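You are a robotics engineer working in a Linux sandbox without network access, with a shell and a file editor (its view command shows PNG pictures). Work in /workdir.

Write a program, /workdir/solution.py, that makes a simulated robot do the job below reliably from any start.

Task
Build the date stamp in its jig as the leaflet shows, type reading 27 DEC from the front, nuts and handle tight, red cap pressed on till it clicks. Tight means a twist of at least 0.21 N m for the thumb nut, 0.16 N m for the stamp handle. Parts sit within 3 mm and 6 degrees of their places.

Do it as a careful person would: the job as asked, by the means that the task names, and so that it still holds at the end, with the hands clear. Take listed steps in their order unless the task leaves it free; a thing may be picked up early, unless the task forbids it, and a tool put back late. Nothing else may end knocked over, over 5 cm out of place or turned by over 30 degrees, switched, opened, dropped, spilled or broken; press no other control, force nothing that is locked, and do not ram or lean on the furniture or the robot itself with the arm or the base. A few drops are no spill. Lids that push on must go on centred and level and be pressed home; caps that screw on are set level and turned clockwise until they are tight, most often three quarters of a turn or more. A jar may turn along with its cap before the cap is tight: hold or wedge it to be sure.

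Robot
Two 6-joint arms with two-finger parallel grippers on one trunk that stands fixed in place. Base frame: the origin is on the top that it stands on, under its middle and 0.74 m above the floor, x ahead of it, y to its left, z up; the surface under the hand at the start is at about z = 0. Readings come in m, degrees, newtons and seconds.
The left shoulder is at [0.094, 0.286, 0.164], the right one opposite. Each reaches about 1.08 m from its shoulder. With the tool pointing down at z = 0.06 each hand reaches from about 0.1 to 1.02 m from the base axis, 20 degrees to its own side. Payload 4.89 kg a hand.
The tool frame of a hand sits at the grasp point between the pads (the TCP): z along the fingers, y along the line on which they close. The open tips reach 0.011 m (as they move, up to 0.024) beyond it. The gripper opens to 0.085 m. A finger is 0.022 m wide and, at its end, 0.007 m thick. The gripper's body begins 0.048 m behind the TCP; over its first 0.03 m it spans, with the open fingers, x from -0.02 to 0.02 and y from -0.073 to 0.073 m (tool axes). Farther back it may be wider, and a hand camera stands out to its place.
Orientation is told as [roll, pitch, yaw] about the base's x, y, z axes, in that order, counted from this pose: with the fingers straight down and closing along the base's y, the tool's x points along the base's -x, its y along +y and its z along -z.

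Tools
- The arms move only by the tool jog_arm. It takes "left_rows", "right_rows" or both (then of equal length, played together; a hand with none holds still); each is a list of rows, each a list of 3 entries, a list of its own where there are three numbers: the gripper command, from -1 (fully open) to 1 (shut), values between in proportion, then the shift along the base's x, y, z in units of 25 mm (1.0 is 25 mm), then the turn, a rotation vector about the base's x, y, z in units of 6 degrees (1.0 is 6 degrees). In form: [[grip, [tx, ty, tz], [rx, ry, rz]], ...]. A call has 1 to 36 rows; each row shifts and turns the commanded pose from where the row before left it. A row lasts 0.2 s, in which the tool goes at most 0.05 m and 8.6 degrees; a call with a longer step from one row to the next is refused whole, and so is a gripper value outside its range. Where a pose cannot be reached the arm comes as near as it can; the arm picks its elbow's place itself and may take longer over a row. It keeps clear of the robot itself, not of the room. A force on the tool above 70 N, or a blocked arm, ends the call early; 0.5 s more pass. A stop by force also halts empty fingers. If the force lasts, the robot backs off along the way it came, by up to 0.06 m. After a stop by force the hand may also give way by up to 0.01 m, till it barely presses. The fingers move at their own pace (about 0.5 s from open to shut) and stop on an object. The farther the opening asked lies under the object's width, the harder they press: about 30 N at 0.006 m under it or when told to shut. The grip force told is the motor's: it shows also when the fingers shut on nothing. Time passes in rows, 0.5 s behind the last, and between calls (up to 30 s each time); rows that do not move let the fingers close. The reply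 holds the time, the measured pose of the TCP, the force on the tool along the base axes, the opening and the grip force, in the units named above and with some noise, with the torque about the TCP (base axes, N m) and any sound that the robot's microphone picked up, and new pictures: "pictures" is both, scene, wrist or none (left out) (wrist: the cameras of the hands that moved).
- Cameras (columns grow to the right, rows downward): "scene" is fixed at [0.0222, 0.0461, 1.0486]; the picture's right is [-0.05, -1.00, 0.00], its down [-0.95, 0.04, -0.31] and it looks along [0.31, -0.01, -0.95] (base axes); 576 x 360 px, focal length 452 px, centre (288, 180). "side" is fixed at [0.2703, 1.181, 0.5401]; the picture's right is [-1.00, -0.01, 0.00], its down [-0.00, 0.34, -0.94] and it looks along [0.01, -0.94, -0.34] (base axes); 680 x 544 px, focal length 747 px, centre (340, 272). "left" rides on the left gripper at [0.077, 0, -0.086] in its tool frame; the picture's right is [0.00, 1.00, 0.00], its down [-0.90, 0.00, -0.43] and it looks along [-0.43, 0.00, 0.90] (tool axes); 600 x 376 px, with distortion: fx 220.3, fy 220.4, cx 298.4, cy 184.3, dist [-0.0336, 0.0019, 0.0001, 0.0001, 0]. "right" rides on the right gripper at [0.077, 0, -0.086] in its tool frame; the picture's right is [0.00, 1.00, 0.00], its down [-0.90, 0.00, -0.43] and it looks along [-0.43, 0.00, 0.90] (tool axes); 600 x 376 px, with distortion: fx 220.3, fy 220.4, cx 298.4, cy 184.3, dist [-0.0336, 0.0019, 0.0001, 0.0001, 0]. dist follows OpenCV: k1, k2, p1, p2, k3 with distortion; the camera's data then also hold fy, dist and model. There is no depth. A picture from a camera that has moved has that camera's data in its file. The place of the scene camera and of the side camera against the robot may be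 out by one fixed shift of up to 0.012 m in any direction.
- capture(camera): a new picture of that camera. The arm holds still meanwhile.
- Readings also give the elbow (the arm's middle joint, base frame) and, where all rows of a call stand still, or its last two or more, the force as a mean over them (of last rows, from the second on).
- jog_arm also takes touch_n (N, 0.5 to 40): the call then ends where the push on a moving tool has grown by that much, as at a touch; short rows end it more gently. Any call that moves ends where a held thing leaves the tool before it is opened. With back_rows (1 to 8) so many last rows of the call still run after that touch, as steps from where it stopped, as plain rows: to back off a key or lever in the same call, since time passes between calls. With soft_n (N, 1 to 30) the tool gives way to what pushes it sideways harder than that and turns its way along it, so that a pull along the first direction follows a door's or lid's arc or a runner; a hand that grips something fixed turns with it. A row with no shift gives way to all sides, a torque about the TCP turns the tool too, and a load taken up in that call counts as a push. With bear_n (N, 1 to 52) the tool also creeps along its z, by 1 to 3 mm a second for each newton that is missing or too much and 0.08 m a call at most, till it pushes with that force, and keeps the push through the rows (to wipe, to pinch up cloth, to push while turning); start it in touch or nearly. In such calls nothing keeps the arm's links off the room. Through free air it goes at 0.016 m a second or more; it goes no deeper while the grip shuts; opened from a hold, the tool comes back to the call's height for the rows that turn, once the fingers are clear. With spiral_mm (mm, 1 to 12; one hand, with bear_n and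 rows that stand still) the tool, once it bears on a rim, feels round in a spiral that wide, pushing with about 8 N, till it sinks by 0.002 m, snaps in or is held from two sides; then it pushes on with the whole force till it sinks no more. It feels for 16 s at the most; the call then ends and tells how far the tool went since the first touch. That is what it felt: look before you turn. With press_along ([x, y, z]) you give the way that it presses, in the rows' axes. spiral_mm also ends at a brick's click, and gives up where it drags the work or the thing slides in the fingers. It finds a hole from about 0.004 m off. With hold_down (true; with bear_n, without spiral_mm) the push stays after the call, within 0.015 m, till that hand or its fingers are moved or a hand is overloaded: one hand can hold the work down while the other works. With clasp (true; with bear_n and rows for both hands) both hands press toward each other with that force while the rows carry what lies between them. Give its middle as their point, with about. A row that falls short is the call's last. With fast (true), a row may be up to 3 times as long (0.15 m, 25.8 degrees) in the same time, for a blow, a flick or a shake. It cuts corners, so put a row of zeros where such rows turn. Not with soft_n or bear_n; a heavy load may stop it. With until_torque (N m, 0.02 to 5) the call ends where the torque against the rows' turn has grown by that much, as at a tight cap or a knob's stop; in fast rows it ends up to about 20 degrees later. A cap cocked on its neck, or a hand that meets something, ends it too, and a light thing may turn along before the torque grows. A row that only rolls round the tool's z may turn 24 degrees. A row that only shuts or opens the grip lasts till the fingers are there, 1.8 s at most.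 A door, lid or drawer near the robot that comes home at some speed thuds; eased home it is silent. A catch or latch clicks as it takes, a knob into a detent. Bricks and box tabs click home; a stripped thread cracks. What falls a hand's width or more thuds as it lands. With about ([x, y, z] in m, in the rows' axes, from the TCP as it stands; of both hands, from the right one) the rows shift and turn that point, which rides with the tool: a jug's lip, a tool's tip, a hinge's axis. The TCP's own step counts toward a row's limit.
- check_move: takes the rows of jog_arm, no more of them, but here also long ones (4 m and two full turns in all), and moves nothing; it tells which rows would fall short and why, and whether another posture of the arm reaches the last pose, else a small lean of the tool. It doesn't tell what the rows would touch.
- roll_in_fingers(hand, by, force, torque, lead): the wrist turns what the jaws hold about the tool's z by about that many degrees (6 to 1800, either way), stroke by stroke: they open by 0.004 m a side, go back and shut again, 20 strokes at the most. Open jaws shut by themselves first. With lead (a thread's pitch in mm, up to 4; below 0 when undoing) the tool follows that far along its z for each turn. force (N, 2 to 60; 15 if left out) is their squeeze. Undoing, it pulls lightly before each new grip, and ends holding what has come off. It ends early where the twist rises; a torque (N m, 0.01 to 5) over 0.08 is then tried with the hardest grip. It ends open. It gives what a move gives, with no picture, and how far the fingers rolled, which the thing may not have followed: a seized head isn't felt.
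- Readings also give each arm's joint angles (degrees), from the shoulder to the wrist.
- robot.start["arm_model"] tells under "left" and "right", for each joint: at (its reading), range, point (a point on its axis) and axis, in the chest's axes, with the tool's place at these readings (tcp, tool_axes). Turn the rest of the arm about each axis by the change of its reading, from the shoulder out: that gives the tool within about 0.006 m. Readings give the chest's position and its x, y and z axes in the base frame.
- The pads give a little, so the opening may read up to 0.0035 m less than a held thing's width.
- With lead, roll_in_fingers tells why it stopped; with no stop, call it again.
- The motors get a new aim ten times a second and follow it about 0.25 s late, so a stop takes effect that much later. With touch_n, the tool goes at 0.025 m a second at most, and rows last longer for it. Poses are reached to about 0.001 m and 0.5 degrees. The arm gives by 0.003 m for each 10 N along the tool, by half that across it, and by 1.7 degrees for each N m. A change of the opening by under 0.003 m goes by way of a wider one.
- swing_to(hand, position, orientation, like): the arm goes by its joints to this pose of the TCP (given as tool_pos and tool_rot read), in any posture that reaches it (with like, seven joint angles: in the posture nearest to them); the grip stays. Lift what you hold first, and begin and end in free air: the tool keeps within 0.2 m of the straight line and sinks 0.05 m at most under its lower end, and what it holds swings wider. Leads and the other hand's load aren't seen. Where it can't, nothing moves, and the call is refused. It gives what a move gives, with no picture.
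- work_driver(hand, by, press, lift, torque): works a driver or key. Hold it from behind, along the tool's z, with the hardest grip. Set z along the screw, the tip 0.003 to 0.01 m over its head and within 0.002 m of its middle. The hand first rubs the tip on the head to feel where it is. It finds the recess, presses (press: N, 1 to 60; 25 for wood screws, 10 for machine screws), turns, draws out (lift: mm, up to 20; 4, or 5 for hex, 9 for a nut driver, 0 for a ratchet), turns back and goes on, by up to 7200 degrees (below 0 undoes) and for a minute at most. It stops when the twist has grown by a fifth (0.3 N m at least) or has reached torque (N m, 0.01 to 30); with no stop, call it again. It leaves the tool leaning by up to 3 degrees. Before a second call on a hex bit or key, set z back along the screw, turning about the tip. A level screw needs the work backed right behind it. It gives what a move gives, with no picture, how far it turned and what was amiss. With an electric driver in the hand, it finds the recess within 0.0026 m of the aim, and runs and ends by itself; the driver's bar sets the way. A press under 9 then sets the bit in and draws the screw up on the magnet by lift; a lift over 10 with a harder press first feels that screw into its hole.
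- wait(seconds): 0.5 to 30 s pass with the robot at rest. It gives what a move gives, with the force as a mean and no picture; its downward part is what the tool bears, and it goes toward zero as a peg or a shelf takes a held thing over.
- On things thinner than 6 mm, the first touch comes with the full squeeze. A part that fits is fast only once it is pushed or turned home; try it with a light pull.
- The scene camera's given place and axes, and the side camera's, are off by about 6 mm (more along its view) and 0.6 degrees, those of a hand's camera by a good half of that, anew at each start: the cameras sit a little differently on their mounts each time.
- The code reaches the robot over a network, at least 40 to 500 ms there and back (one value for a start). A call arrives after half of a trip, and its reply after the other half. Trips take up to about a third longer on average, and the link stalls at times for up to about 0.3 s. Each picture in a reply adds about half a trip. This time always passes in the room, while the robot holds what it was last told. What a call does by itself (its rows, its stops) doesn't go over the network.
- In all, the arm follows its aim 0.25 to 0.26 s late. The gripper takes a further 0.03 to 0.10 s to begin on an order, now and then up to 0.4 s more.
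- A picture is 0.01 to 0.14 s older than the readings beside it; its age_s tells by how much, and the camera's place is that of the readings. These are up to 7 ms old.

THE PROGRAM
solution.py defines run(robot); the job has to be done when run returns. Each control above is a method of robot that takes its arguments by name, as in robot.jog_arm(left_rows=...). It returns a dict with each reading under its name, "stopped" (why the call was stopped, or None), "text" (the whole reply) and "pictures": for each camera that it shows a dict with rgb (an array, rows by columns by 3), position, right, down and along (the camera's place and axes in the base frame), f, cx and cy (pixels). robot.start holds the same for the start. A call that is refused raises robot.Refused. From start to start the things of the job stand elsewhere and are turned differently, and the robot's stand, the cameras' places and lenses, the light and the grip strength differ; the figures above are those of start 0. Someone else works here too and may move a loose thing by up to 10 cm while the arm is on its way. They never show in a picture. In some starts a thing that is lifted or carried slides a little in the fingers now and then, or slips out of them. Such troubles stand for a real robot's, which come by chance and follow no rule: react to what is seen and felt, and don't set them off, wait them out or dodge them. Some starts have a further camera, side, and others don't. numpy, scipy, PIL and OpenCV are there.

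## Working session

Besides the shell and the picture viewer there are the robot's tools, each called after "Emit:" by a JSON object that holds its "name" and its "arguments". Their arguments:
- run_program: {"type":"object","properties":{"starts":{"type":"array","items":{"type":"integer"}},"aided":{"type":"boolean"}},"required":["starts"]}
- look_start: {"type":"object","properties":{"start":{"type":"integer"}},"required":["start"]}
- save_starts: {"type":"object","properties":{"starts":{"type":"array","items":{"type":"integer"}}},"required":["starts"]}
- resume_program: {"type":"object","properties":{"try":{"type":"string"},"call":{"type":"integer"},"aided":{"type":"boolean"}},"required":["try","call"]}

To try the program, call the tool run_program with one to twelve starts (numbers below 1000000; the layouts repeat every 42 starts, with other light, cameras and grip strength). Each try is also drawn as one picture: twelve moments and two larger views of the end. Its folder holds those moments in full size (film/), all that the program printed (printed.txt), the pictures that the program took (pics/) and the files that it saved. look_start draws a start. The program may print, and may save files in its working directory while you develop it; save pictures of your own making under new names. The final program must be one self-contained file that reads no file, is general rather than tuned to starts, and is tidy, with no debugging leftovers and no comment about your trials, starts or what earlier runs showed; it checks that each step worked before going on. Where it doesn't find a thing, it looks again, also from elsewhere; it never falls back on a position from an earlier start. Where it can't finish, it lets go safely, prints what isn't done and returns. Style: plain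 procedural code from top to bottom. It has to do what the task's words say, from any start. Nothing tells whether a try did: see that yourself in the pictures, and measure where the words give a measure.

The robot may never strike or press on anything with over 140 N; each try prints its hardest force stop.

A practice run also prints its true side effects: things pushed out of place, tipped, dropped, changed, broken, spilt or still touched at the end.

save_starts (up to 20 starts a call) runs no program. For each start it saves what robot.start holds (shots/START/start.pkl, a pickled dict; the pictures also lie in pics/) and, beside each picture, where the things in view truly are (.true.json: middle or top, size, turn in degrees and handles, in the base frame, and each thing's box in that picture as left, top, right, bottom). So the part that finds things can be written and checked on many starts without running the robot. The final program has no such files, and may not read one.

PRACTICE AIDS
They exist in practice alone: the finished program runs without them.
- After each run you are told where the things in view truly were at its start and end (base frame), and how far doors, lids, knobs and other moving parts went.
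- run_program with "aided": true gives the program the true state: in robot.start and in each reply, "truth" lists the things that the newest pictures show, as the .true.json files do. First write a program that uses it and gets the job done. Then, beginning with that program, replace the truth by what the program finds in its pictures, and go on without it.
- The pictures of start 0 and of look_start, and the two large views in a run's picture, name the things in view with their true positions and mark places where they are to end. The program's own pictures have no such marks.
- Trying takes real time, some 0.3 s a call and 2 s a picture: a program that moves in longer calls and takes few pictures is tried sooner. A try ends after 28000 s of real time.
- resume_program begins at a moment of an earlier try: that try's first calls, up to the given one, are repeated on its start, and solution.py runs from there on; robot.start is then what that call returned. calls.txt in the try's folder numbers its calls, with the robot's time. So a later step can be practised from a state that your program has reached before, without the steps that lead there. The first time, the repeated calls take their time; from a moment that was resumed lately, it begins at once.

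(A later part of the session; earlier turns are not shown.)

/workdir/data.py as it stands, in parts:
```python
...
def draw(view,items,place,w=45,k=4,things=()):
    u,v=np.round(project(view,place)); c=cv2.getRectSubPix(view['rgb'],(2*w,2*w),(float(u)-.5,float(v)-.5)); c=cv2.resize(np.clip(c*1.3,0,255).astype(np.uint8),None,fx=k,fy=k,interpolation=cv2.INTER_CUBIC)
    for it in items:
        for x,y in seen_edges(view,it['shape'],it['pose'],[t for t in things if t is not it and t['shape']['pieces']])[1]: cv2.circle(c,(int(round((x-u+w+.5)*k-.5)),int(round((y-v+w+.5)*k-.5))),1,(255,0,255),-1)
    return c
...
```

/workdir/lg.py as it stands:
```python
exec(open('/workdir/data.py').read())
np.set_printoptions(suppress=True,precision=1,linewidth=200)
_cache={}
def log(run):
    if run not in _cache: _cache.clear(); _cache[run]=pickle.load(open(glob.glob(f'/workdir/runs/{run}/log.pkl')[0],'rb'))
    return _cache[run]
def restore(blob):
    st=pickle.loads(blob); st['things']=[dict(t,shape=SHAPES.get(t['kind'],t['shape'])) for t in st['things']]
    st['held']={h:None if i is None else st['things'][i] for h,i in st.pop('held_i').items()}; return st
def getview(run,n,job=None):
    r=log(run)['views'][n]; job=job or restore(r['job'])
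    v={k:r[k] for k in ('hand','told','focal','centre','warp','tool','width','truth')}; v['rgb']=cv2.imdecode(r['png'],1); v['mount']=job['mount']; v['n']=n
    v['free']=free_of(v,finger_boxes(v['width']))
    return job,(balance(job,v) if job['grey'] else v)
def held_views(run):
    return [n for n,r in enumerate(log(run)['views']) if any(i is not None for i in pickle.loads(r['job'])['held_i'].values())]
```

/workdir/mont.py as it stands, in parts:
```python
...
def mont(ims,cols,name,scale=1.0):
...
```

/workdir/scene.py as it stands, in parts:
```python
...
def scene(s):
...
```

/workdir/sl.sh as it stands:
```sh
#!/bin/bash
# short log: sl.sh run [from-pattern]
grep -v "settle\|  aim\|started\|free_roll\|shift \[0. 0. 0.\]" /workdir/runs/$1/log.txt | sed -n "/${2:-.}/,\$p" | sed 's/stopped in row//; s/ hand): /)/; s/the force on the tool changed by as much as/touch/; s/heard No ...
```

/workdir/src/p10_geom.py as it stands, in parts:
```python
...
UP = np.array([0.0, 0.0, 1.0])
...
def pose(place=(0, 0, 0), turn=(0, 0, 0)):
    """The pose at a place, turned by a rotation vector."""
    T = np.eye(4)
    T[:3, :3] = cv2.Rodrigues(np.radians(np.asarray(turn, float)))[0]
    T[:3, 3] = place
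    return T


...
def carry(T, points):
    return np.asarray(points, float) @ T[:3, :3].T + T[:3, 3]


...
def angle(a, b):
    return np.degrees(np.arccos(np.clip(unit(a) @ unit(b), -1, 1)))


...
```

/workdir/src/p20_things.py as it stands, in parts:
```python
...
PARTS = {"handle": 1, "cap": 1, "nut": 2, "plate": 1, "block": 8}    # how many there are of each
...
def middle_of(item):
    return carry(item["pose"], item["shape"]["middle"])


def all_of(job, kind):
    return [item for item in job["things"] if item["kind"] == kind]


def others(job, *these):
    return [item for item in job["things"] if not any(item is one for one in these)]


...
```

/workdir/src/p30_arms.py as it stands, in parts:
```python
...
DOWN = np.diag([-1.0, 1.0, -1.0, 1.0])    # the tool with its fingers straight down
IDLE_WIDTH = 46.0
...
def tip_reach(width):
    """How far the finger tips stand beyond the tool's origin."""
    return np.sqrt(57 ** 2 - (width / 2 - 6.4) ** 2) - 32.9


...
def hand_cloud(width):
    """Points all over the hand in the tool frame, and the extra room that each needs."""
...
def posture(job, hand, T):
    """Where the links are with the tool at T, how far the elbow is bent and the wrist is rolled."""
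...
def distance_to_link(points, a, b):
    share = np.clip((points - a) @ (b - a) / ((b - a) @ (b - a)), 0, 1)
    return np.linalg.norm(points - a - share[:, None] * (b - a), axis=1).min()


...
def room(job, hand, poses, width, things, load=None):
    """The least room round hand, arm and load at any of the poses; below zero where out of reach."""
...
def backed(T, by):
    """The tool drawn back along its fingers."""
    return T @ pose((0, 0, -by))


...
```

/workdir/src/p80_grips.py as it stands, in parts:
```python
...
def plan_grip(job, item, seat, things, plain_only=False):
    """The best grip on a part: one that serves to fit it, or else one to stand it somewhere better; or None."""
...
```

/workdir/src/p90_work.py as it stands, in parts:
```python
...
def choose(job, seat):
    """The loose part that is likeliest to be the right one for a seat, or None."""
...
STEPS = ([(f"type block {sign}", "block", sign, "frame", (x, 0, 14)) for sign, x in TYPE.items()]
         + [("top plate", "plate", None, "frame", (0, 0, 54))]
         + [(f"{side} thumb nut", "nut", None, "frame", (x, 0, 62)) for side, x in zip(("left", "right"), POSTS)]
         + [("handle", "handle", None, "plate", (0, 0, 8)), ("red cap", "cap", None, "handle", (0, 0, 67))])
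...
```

View /workdir/v/a.png

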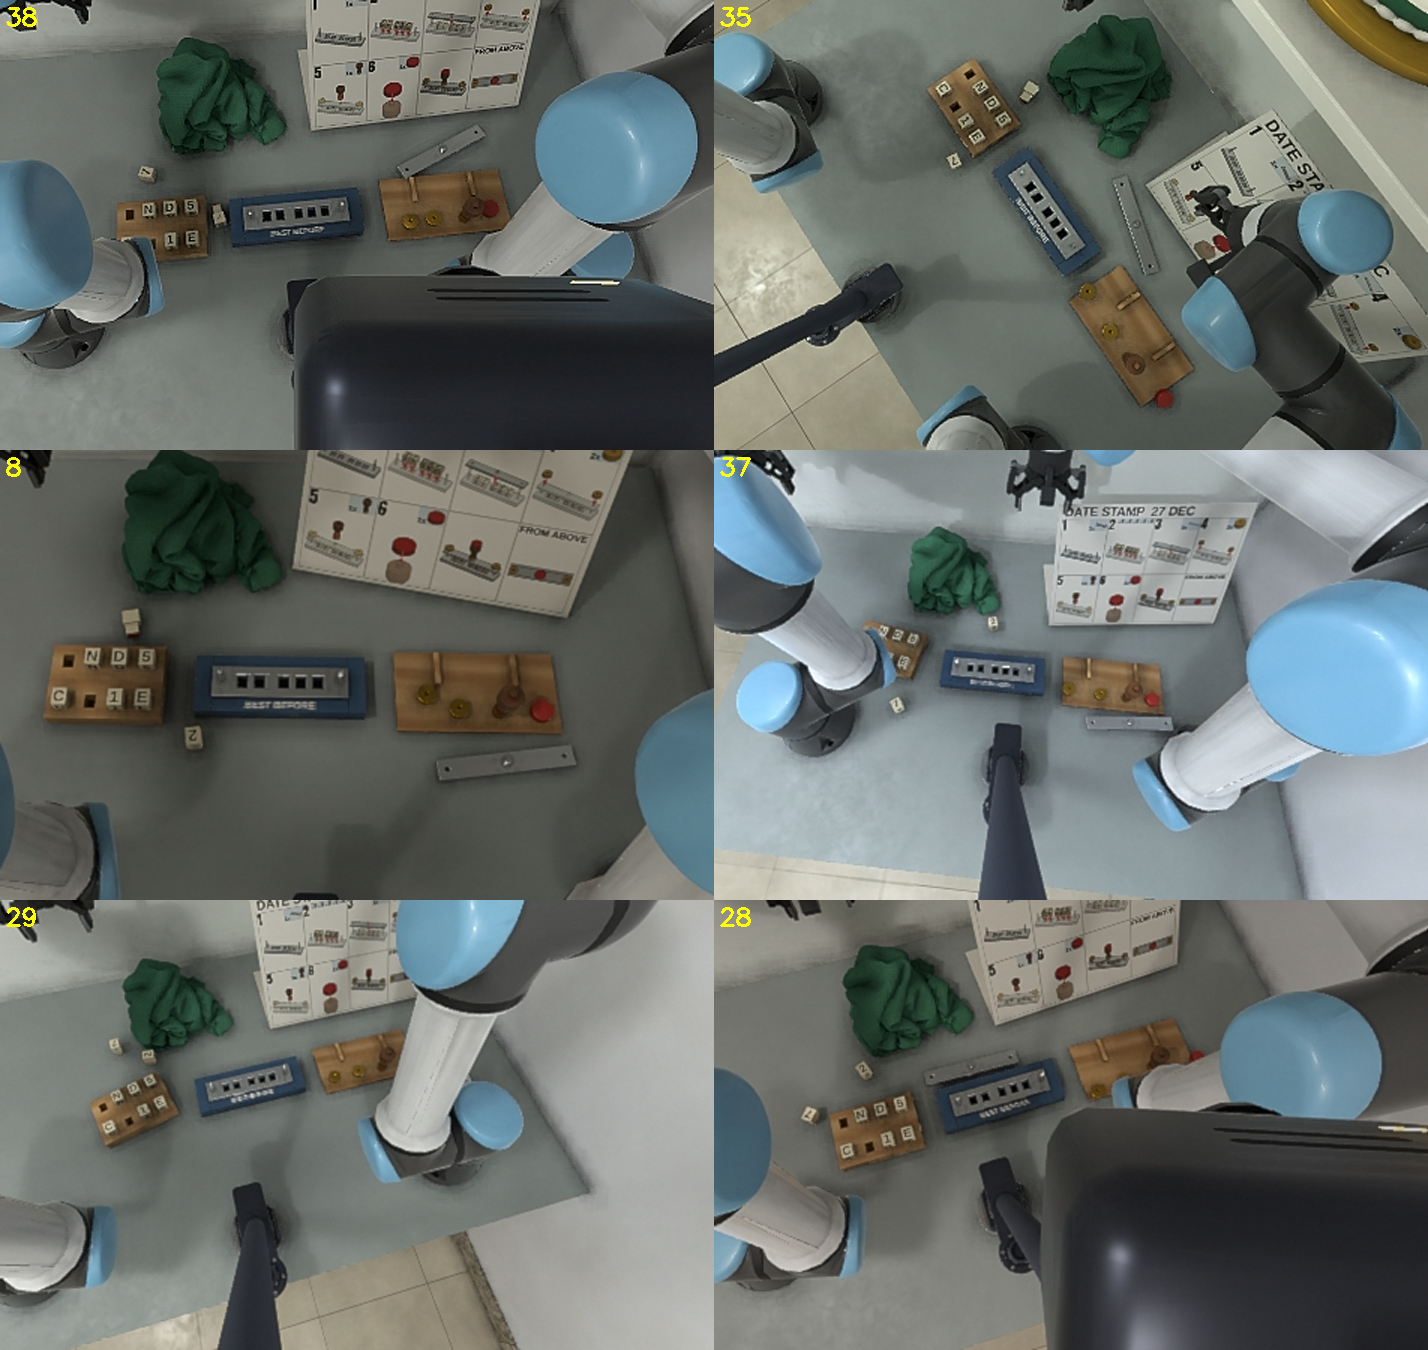

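```bash
cd /workdir; cat dev.py; grep -h "load v" runs/018_start46/log.txt | cut -c1-150 | head -24; cat > t11.py <<'E'
exec(open('/workdir/scene.py').read().split("if __name__")[0])
for s in range(42):
    job=scene(s); seat=dict(zip(("name", "kind", "sign", "on", "place"), STEPS[5])); seat['base']=all_of(job,'frame')[0]
    it=choose(job,seat)
    if it is None: print(s,'none'); continue
    r=plan_grip(job,it,seat,others(job,it))
    if r is None or not r['direct'] or abs(r['pose'][0,3])>1: print(s,middle_of(it).round(),'yaw %.0f'%np.degrees(np.arctan2(it['pose'][1,0],it['pose'][0,0])),it['true_tilt'],r and (r['hand'],r['direct'],r['pose'][:3,3].round(),round(angle(r['tool'][:3,2],-UP)),r['opening']), 'board',middle_of(all_of(job,'board')[0]).round(),job['table']['right'])
E
python3 t11.py
```

```text
# loads the source parts into one namespace for offline work
import sys; sys.path.insert(0,"/workdir")
import glob as _g
for _f in sorted(_g.glob('/workdir/src/p*.py')): exec(compile(open(_f).read(),_f,'exec'))
import pickle, time
from mont import mont
[81 109s]   load v21 shift [0. 0. 0.] turn [0. 0. 0.]  ERR [-0.1  0.1  0.5] tilt 0 dyaw 0.4 Fz 0.1
[83 111s]   load v22 shift [ 0.   0.  -2.5] turn [0. 0. 0.]  ERR [-0.5 -0.3  2.7] tilt 0 dyaw -0.1 Fz 1.1
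[143 183s]   load v31 shift [0. 0. 0.] turn [0. 0. 0.]  ERR [-0.2  0.8  0.3] tilt 0 dyaw 0.6 Fz -0.3
[146 187s]   load v32 shift [0. 0. 0.] turn [0. 0. 0.]  ERR [-0.2  0.1  0.2] tilt 0 dyaw 0.0 Fz -0.7
[197 249s]   load v41 shift [0. 0. 0.] turn [0. 0. 0.]  ERR [0.1 0.2 0.4] tilt 1 dyaw -0.2 Fz 0.6
[200 252s]   load v42 shift [0. 0. 0.] turn [0. 0. 0.]  ERR [-0.5  0.1 -0.4] tilt 1 dyaw -0.2 Fz -0.5
[255 313s]   load v51 shift [ 0.   0.  -5.4] turn [0. 0. 0.]  ERR [-0.6 -0.3  5.4] tilt 0 dyaw -0.1 Fz 0.1
[258 316s]   load v52 shift [0.  0.  5.1] turn [0. 0. 0.]  ERR [0.4 0.2 0.6] tilt 0 dyaw -0.1 Fz 0.6
[309 386s]   load v61 shift [0. 0. 0.] turn [0. 0. 0.]  ERR [-0.5  0.5  0. ] tilt 1 dyaw -0.2 Fz 0.2
[311 388s]   load v62 shift [0. 0. 0.] turn [0. 0. 0.]  ERR [ 0.5  0.2 -0.4] tilt 1 dyaw -0.2 Fz 0.0
[349 430s]   load v70 shift [0. 0. 0.] turn [0. 0. 0.]  ERR [-0.2 -0.5  2.1] tilt 2 dyaw -0.1 Fz -1.5
[358 440s]   load v71 shift [0.  0.  3.6] turn [0. 0. 0.]  ERR [ 0.4 -0.1 -1.6] tilt 2 dyaw 0.2 Fz -1.7
[389 486s]   load v77 shift [0. 0. 0.] turn [0. 0. 0.]  ERR [ 0.2  0.7 -0.5] tilt 0 Fz -0.1
[393 491s]   load v78 shift [0. 0. 0.] turn [0. 0. 0.]  ERR [-0.3  0.7 -0.8] tilt 0 Fz -0.7
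[587 765s]   load v113 shift [0. 0. 0.] turn [0. 0. 0.]  ERR [-0.3 -0.4 -0.6] tilt 1 Fz -0.5
[591 770s]   load v114 shift [0. 0. 0.] turn [0. 0. 0.]  ERR [-0.   0.1 -1.2] tilt 1 Fz -0.1
[757 1062s]   load v138 shift [0. 0. 0.] turn [0. 0. 0.]  ERR [-0.2  0.8 -0. ] tilt 1 Fz 0.0
[760 1065s]   load v139 shift [0. 0. 0.] turn [0. 0. 0.]  ERR [-0.2  0.5 -0.7] tilt 1 Fz -0.8
[833 1211s]   load v148 shift [0. 0. 0.] turn [0. 0. 0.]  ERR [-1.2  0.4  0.2] tilt 1 Fz 0.3
[837 1215s]   load v149 shift [0. 0. 0.] turn [0. 0. 0.]  ERR [-0.7 -0.5 -0.1] tilt 1 Fz -0.3
3 [ 215. -254.   10.] yaw -91 0 ('right', False, array([-24.,   0.,  27.]), 24, 44.0) board [ 310. -235.   10.] -580.0
4 [ 284. -294.   17.] yaw -51 5 ('right', False, array([19.,  0., 26.]), 12, 46.0) board [ 210. -235.   10.] -580.0
6 [ 257. -429.   10.] yaw 12 0 ('right', False, array([-16.,   0.,  27.]), 24, 36.0) board [ 260. -285.   10.] -630.0
8 [ 257. -266.   10.] yaw 97 0 ('right', False, array([45.,  0., 25.]), 0, 46.0) board [ 360. -235.   10.] -580.0
10 [ 383. -239.   16.] yaw 76 10 ('right', False, array([70.,  0., 25.]), 0, 46.0) board [ 310. -285.   10.] -630.0
12 [ 336. -225.   17.] yaw -54 6 ('right', True, array([20.,  0., 25.]), 0, 46.0) board [ 260. -285.   10.] -630.0
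18 [ 447. -314.   10.] yaw -77 0 ('right', True, array([20.,  0., 25.]), 0, 40.0) board [ 354. -281.   10.] -630.0
21 [ 248. -308.   10.] yaw -111 0 ('right', False, array([-49.,   0.,  27.]), 24, 44.0) board [ 360. -285.   10.] -630.0
22 [ 301. -469.   25.] yaw -102 9 ('right', False, array([19.,  0., 26.]), 12, 46.0) board [ 260. -385.   10.] -730.0
24 [ 201. -241.   10.] yaw 81 0 ('right', False, array([-1.,  0., 26.]), 12, 46.0) board [ 310. -335.   10.] -680.0
27 [ 148. -266.   10.] yaw 66 0 ('right', False, array([ 4.,  0., 27.]), 24, 46.0) board [ 260. -335.   10.] -680.0
29 [ 202. -458.   10.] yaw 86 0 None board [ 310. -335.   10.] -680.0
32 [ 342. -235.   29.] yaw -90 0 ('right', True, array([-20.,   0.,  25.]), 0, 46.0) board [ 310. -235.   10.] -580.0
34 [ 244. -564.   10.] yaw 8 0 ('right', False, array([19.,  0., 26.]), 12, 44.0) board [ 260. -385.   10.] -730.0
36 [ 222. -402.   10.] yaw -13 0 ('right', False, array([69.,  0., 26.]), 12, 44.0) board [ 310. -235.   10.] -580.0
37 [ 123. -270.   10.] yaw -85 0 ('right', False, array([-74.,   0.,  27.]), 24, 40.0) board [ 210. -235.   10.] -580.0
```

```bash
cd /workdir; ./sl.sh 018_start79 "step top plate" 200 | head -60
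```

```text
[321 377s] ==== step top plate real 359 cpu 26
[327 381s]  sits_right v[62, 63] True [0.4 0.2 0.2]  ERR [ 0.6 -0.7  0. ] tilt 0 dyaw -0.1
[327 381s]  sits_right v[62, 63] True [ 0.6 -0.4  0.2]  ERR [ 0.2 -0.1  0. ] tilt 0 dyaw -0.0
[327 381s]  sits_right v[62, 63] True [ 0.4 -0.   0. ]  ERR [0.7 0.2 0. ] tilt 0 dyaw -0.3
[327 381s]  sits_right v[62, 63] True [ 0.2 -0.4  0.3]  ERR [-0.1  0.1  0. ] tilt 0 dyaw 0.4
[327 381s]  sits_right v[62, 63] True [0.4 0.  0.1]  ERR [0.  0.1 0. ] tilt 0 dyaw -0.2
[327 381s] == install top plate
[327 381s]  plan cpu 1.9 None
[335 392s]  sight v[64, 65] plate at [ 123.6 -269.9   11.4] tilt 4 s0.78  ERR [0.6 0.1 0.4] tilt 0 dyaw -0.3 cpu 0.4
[335 392s]  plan cpu 2.2 right direct=False plain=False w28 open40 cost17.4 lean 24 roll -141 grip [74.  -0.  27.8]
[340 405s]  confirm plate at [ 123.3 -269.9   10.5] tilt 0 s0.77  ERR [ 0.3  0.1 -0.5] tilt 0 dyaw -0.4
[344 410s]  grasp width 28.1 in_hand [-56.6   0.   57. ]
[349 418s]    stop jog_arm {'touch_n': 4}  2 (right)touch   F [0.4, 0.9, 0.4] Tz -0.03 z 53.2  
[352 422s]  set_down [ 312.3 -234.6   80.3] cpu 1.0
[352 422s]  plan cpu 0.2 right direct=True plain=True w28 open46 cost-0.3 lean 0 roll -82 grip [ 0.   0.  25.1]
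[358 426s]  sight v[67, 68] plate at [ 307.7 -324.9   25.9] tilt 9 s0.70  ERR [-0.3  0.1  0.9] tilt 9 dyaw -0.1 cpu 0.4
[358 426s]  plan cpu 0.2 right direct=False plain=False w28 open46 cost7.7 lean 3 roll -86 grip [ 4.6 -0.  25.7]
[362 428s]  confirm plate at [ 307.8 -325.    26. ] tilt 9 s0.70  ERR [-0.2  0.   1. ] tilt 9 dyaw -0.1
[364 430s]    stop jog_arm {'touch_n': 6}  8 (right)touch   F [2.0, 0.0, 4.9] Tz -0.06 z 59.5  
[364 432s] grasp raised the fingers met something on the way to the plate
[374 439s] search_near cpu 2 [ 307.8 -325.    26. ] ['plate at [ 294.1 -327.3   26. ] tilt 9 s0.76']
[374 439s]  plan cpu 1.2 right direct=False plain=False w28 open46 cost10.7 lean 16 roll -98 grip [23.6 -0.  26.7]
[380 447s]  sight v[73, 74] plate at [ 294.  -326.8   26. ] tilt 9 s0.68  ERR [0.  0.2 1. ] tilt 9 dyaw -0.1 cpu 0.4
[380 447s]  plan cpu 0.4 right direct=False plain=False w28 open46 cost9.0 lean 3 roll -84 grip [24.6 -0.  25.7]
[384 450s]  confirm plate at [ 294.1 -326.8   26. ] tilt 9 s0.69  ERR [0.1 0.2 1. ] tilt 9 dyaw -0.0
[386 451s]    stop jog_arm {'touch_n': 6}  4 (right)touch   F [-1.4, 1.0, 3.0] Tz 0.01 z 84.5  
[386 452s] grasp raised the fingers met something on the way to the plate
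[395 459s] search_near cpu 2 [ 294.1 -326.8   26. ] ['plate at [ 290.1 -330.7   25.5] tilt 9 s0.76']
[395 459s]  plan cpu 1.0 right direct=False plain=False w28 open46 cost10.6 lean 16 roll 84 grip [23.6  0.  26.7]
[401 467s]  sight v[79, 80] plate at [ 290.  -330.6   25.9] tilt 9 s0.73  ERR [-0.   0.4  0.9] tilt 9 dyaw -0.1 cpu 0.4
[401 467s]  plan cpu 0.9 right direct=False plain=False w28 open46 cost10.5 lean 15 roll 85 grip [23.6  0.  26.7]
[405 470s]  confirm plate at [ 290.  -330.5   25.9] tilt 9 s0.75  ERR [-0.   0.5  0.9] tilt 9 dyaw -0.1
[407 471s]    stop jog_arm {'touch_n': 6}  2 (right)touch   F [-1.8, 1.2, 5.2] Tz 0.02 z 93.4  
[407 472s] grasp raised the fingers met something on the way to the plate
[416 478s] search_near cpu 2 [ 290.  -330.5   25.9] ['plate at [ 290.5 -331.3   25.7] tilt 9 s0.76']
[416 478s]  plan cpu 1.0 right direct=False plain=False w28 open46 cost10.2 lean 4 roll 92 grip [43.5  0.  25.9]
[422 485s]  sight v[85, 86] plate at [ 290.2 -331.    26. ] tilt 9 s0.72  ERR [0.2 0.  1. ] tilt 9 dyaw -0.2 cpu 0.6
[422 485s]  plan cpu 1.3 right direct=False plain=False w28 open46 cost10.4 lean 15 roll 85 grip [23.6  0.  26.7]
[426 489s]  confirm plate at [ 290.3 -330.9   25.9] tilt 9 s0.75  ERR [0.3 0.1 0.9] tilt 9 dyaw -0.1
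[428 490s]    stop jog_arm {'touch_n': 6}  2 (right)touch   F [-0.7, 1.2, 4.0] Tz 0.09 z 92.7  
[428 491s] grasp raised the fingers met something on the way to the plate
[437 496s] search_near cpu 3 [ 290.3 -330.9   25.9] ['plate at [ 290.4 -331.5   25.8] tilt 9 s0.76']
[437 496s]  plan cpu 0.8 right direct=False plain=False w28 open46 cost9.2 lean 15 roll 90 grip [ 3.6  0.  26.7]
[443 504s]  sight v[91, 92] plate at [ 289.9 -331.3   26. ] tilt 11 s0.73  ERR [-0.1 -0.3  1. ] tilt 9 dyaw -0.0 cpu 0.5
[443 504s]  plan cpu 2.0 left direct=False plain=False w28 open46 cost11.2 lean 16 roll -24 grip [ 3.6 -0.  26.7]
[449 516s]  confirm plate at [ 289.9 -331.6   25.9] tilt 10 s0.72  ERR [-0.1 -0.6  0.9] tilt 9 dyaw -0.1
[451 517s]    stop jog_arm {'touch_n': 6}  3 (left)touch w  F [-1.3, 1.5, 1.1] Tz -0.01 z 90.3  
[451 518s] grasp raised the fingers met something on the way to the plate
[462 529s] search_near cpu 2 [ 289.9 -331.6   25.9] ['plate at [ 291.2 -331.6   26.3] tilt 9 s0.77']
[462 529s]  plan cpu 1.1 right direct=False plain=False w28 open46 cost10.2 lean 3 roll 92 grip [43.5  0.  25.9]
[468 536s]  sight v[97, 98] plate at [ 291.1 -331.2   25.6] tilt 9 s0.72  ERR [0.1 0.8 0.6] tilt 9 dyaw 0.3 cpu 0.5
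[468 536s]  plan cpu 1.0 right direct=False plain=False w28 open46 cost10.5 lean 16 roll 84 grip [23.6  0.  26.7]
[472 540s]  confirm plate at [ 290.9 -331.2   25.7] tilt 9 s0.75  ERR [-0.1  0.8  0.7] tilt 9 dyaw 0.4
[474 540s]    stop jog_arm {'touch_n': 6}  2 (right)touch   F [-0.6, 0.5, 3.7] Tz 0.03 z 91.2  
[474 541s] grasp raised the fingers met something on the way to the plate
[483 547s] search_near cpu 3 [ 290.9 -331.2   25.7] ['plate at [ 291.2 -331.6   25.9] tilt 9 s0.75']
[483 547s]  plan cpu 1.5 right direct=False plain=False w28 open46 cost10.2 lean 4 roll 92 grip [43.5  0.  25.9]
[489 555s]  sight v[103, 104] plate at [ 291.1 -331.6   25.9] tilt 9 s0.73  ERR [0.1 0.4 0.9] tilt 9 dyaw 0.4 cpu 0.5
[489 555s]  plan cpu 1.0 right direct=False plain=False w28 open46 cost10.4 lean 15 roll 84 grip [23.6  0.  26.7]
[493 559s]  confirm plate at [ 290.9 -331.4   26. ] tilt 9 s0.76  ERR [-0.1  0.6  1. ] tilt 9 dyaw 0.4
```

```bash
cd /workdir; cat > t12.py <<'E'
exec(open('/workdir/scene.py').read().split("if __name__")[0])
def why(job,hand,T):
    arm = posture(job, hand, T); chain = arm["chain"]; o=[]
    if arm["offset"] < 145: o.append('off%.0f'%arm['offset'])
    if not 15 < arm["bend"] < 156: o.append('bend%.0f'%arm['bend'])
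    if abs(arm["roll"]) > 168: o.append('roll')
    points = carry(T, hand_cloud(IDLE_WIDTH)[0][::5])
    if min(points[:, 1].min() - 20, chain[2:, 1].min() - 80) < job["table"]["right"]: o.append('wall%.0f'%(min(points[:, 1].min() - 20, chain[2:, 1].min() - 80)-job['table']['right']))
    if chain[:, 2].max() > 630: o.append('high')
    for k, least in ((0, 102), (1, 92), (2, 92), (4, 55)):
        d=distance_to_link(points, chain[k], chain[k + 1])
        if d<=least: o.append('L%d:%.0f'%(k,d-least))
    return o
if __name__=='__main__':
  job=scene(28); it=all_of(job,'cap')[0]; print(job['table'],middle_of(it),middle_of(all_of(job,'board')[0]))
  things=[t for t in job['things'] if t['kind'] not in PARTS]
  for lean in (24,35,45,55):
    for spin in range(0,360,20):
        T=it['pose']@pose((0,0,6.5),UP*spin)@pose(turn=(0,lean,0))@DOWN@pose((0,0,2-tip_reach(31.4)))
        T2=T@pose(turn=UP*180)
        w=[why(job,'right',x) for x in (T,T2)]
        if min(len(x) for x in w)<2: print(lean,spin,w,[round(room(job,'right',[x],40,things),1) for x in (T,T2)], [why(job,'right',backed(x,65)) for x in (T,T2)])
E
python3 t12.py
```

```text
{'left': np.float64(565.0), 'right': np.float64(-680.0), 'back': np.float64(600.0)} [ 171. -460.   12.] [ 210.  -335.    10.5]
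24 60 [['bend160', 'L0:-39', 'L1:-35'], ['bend160']] [-inf, -inf] [['L0:-7', 'L1:-10'], []]
35 20 [['L1:-38', 'L2:-21'], []] [-inf, np.float64(-2.2)] [[], []]
35 40 [['L0:-6', 'L1:-24'], []] [-inf, np.float64(-2.2)] [[], []]
35 60 [['L0:-14', 'L1:-14'], []] [-inf, np.float64(-2.2)] [[], []]
45 20 [['L1:-12', 'L2:-2'], []] [-inf, np.float64(-3.6)] [['wall-30'], ['roll', 'wall-30']]
45 40 [[], []] [np.float64(-3.6), np.float64(-3.6)] [[], []]
45 60 [[], []] [np.float64(-3.6), np.float64(-3.6)] [[], []]
45 80 [['L0:-3'], ['L0:-3']] [-inf, -inf] [[], []]
45 100 [['L0:-11'], ['L0:-11']] [-inf, -inf] [[], []]
55 20 [['wall-28'], ['roll', 'wall-28']] [-inf, -inf] [['wall-71'], ['roll', 'wall-71']]
55 40 [[], []] [np.float64(-3.3), np.float64(-21.7)] [['wall-29'], ['roll', 'wall-29']]
55 60 [[], []] [np.float64(-5.8), np.float64(-21.7)] [[], []]
55 80 [['L0:-1'], ['L0:-2']] [-inf, -inf] [[], []]
55 100 [['L0:-10'], ['L0:-11']] [-inf, -inf] [[], []]
```

```bash
cd /workdir; ./sl.sh 018_start77 . 170 | head -34; cat > t13.py <<'E'
exec(open('/workdir/lg.py').read())
run=sys.argv[1]; ims=[]
P=np.array(eval(sys.argv[2])); w=int(sys.argv[3]); k=int(sys.argv[4])
L=log(run); last=restore(L['views'][int(sys.argv[-1])+1]['job'])
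it=min(last['things'],key=lambda t:np.linalg.norm(middle_of(t)-P))
for n in sys.argv[5:]:
    job,v=getview(run,int(n),last); ims+=[draw(v,[],P,w,k),draw(v,[it],P,w,k)]
mont(ims,min(len(ims),1400//(2*w*k)),'a.png')
E
python3 t13.py 018_start77 "(465,154,10)" 40 4 18 19 20 21
```

```text
[60 67s] calibrate 0.24 n=18 [(array([-3.7,  0.7,  5.1]), array([-0.2,  0. ,  0.2])), (array([-0.2,  0.2, -3.2]), array([-0.2,  0.3, -0.2]))]
[60 67s] survey cpu 30 {'left': 564, 'right': -672, 'back': 755} views 18
[60 67s]        jig at [359.7 -55.2  14. ] tilt 0 s0.00  ERR [-0.3 -0.2 -0. ] tilt 0
[60 67s]        frame at [359.8 -55.3  50.5] tilt 0 s0.00  ERR [-0.2 -0.3  2.5] tilt 0 dyaw 0.0
[60 67s]        board at [ 360.2 -335.3   10.5] tilt 0 s0.67  ERR [ 0.2 -0.3 -0.5] tilt 0
[60 67s]        case at [359.7 189.8  13. ] tilt 0 s0.59  ERR [-0.3 -0.2  0. ] tilt 0
[60 67s]        leaflet at [ 645.5 -337.1  132.5] tilt 0 s0.63  ERR [ 1.5 -4.1 -0.5] tilt 0
[60 67s]        handle at [ 330.5 -365.2   44.5] tilt 0 s0.64  ERR [ 0.5 -0.2 -0.5] tilt 0
[60 67s]        cap at [ 342.9 -461.6   11.1] tilt 24 s0.85  ERR [-0.1 -0.6 -0.9] tilt 19
[60 67s]        nut at [ 330.  -305.3   15.5] tilt 0 s0.79  ERR [ 0.  -0.3 -0.5] tilt 0
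[60 67s]        nut at [ 338.  -222.3   15. ] tilt 0 s0.78  ERR [ 0.  -0.3 -1. ] tilt 0
[60 67s]        plate at [ 487.8 -174.2   10.5] tilt 0 s0.53  ERR [-0.2 -0.2 -0.5] tilt 0 dyaw 0.3
[60 67s]        block1 at [329.7 170.9  25.9] tilt 0 s0.84 m0.92  ERR [-0.3 -0.1 -0.1] tilt 0 dyaw 0.6
[60 67s]        blockE at [329.6 132.9  26.6] tilt 0 s0.83 m0.89  ERR [-0.4 -0.1  0.6] tilt 0 dyaw 0.4
[60 67s]        blockC at [329.6 246.8  26. ] tilt 0 s0.82 m0.92  ERR [-0.4 -0.2  0. ] tilt 0 dyaw 0.6
[60 67s]        blockN at [389.5 208.7  26.5] tilt 0 s0.80 m0.89  ERR [-0.5 -0.3  0.5] tilt 0 dyaw 1.6
[60 67s]        blockD at [389.5 170.9  26.7] tilt 0 s0.76 m0.90  ERR [-0.5 -0.1  0.7] tilt 0 dyaw 0.8
[60 67s]        block5 at [389.6 132.9  26.1] tilt 0 s0.74 m0.91  ERR [-0.4 -0.1  0.1] tilt 0 dyaw 0.4
[60 67s]        block7 at [269.  119.6  20. ] tilt 0 s0.68 m0.90  ERR [ 0.  -0.4  0. ] tilt 0 dyaw 1.5
[60 67s]        block7 at [467.2 152.6  10. ] tilt 90 s0.50 m0.61  ERR [ 2.2 -1.4 -0. ] tilt 90 dyaw 5.2
[60 67s] ==== step type block 2 real 122 cpu 30
[60 67s] == install type block 2
[60 67s]  plan cpu 2.6 None
[66 103s]  sight v[18, 19] block2 at [464.2 154.2  10. ] tilt 90 s0.49 m0.40  ERR [-0.8  0.2 -0. ] tilt 90 dyaw 19.9 cpu 1.7
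[66 103s]  plan cpu 2.6 None
[66 103s]  grasp None
[66 103s]  plan cpu 2.7 None
[72 115s]  sight v[20, 21] block2 at [464.1 154.3  10. ] tilt 90 s0.51 m0.43  ERR [-0.9  0.3  0. ] tilt 90 dyaw 65.3 cpu 1.7
[72 115s]  plan cpu 2.7 None
[72 115s]  grasp None
[72 115s]  plan cpu 2.6 None
[78 126s]  sight v[22, 23] blockE at [464.1 154.3  10. ] tilt 90 s0.49 m0.42  ERR [-0.9  0.3 -0. ] tilt 90 dyaw -88.6 cpu 1.8
[78 126s]  plan cpu 2.6 None
[78 126s]  grasp None
```

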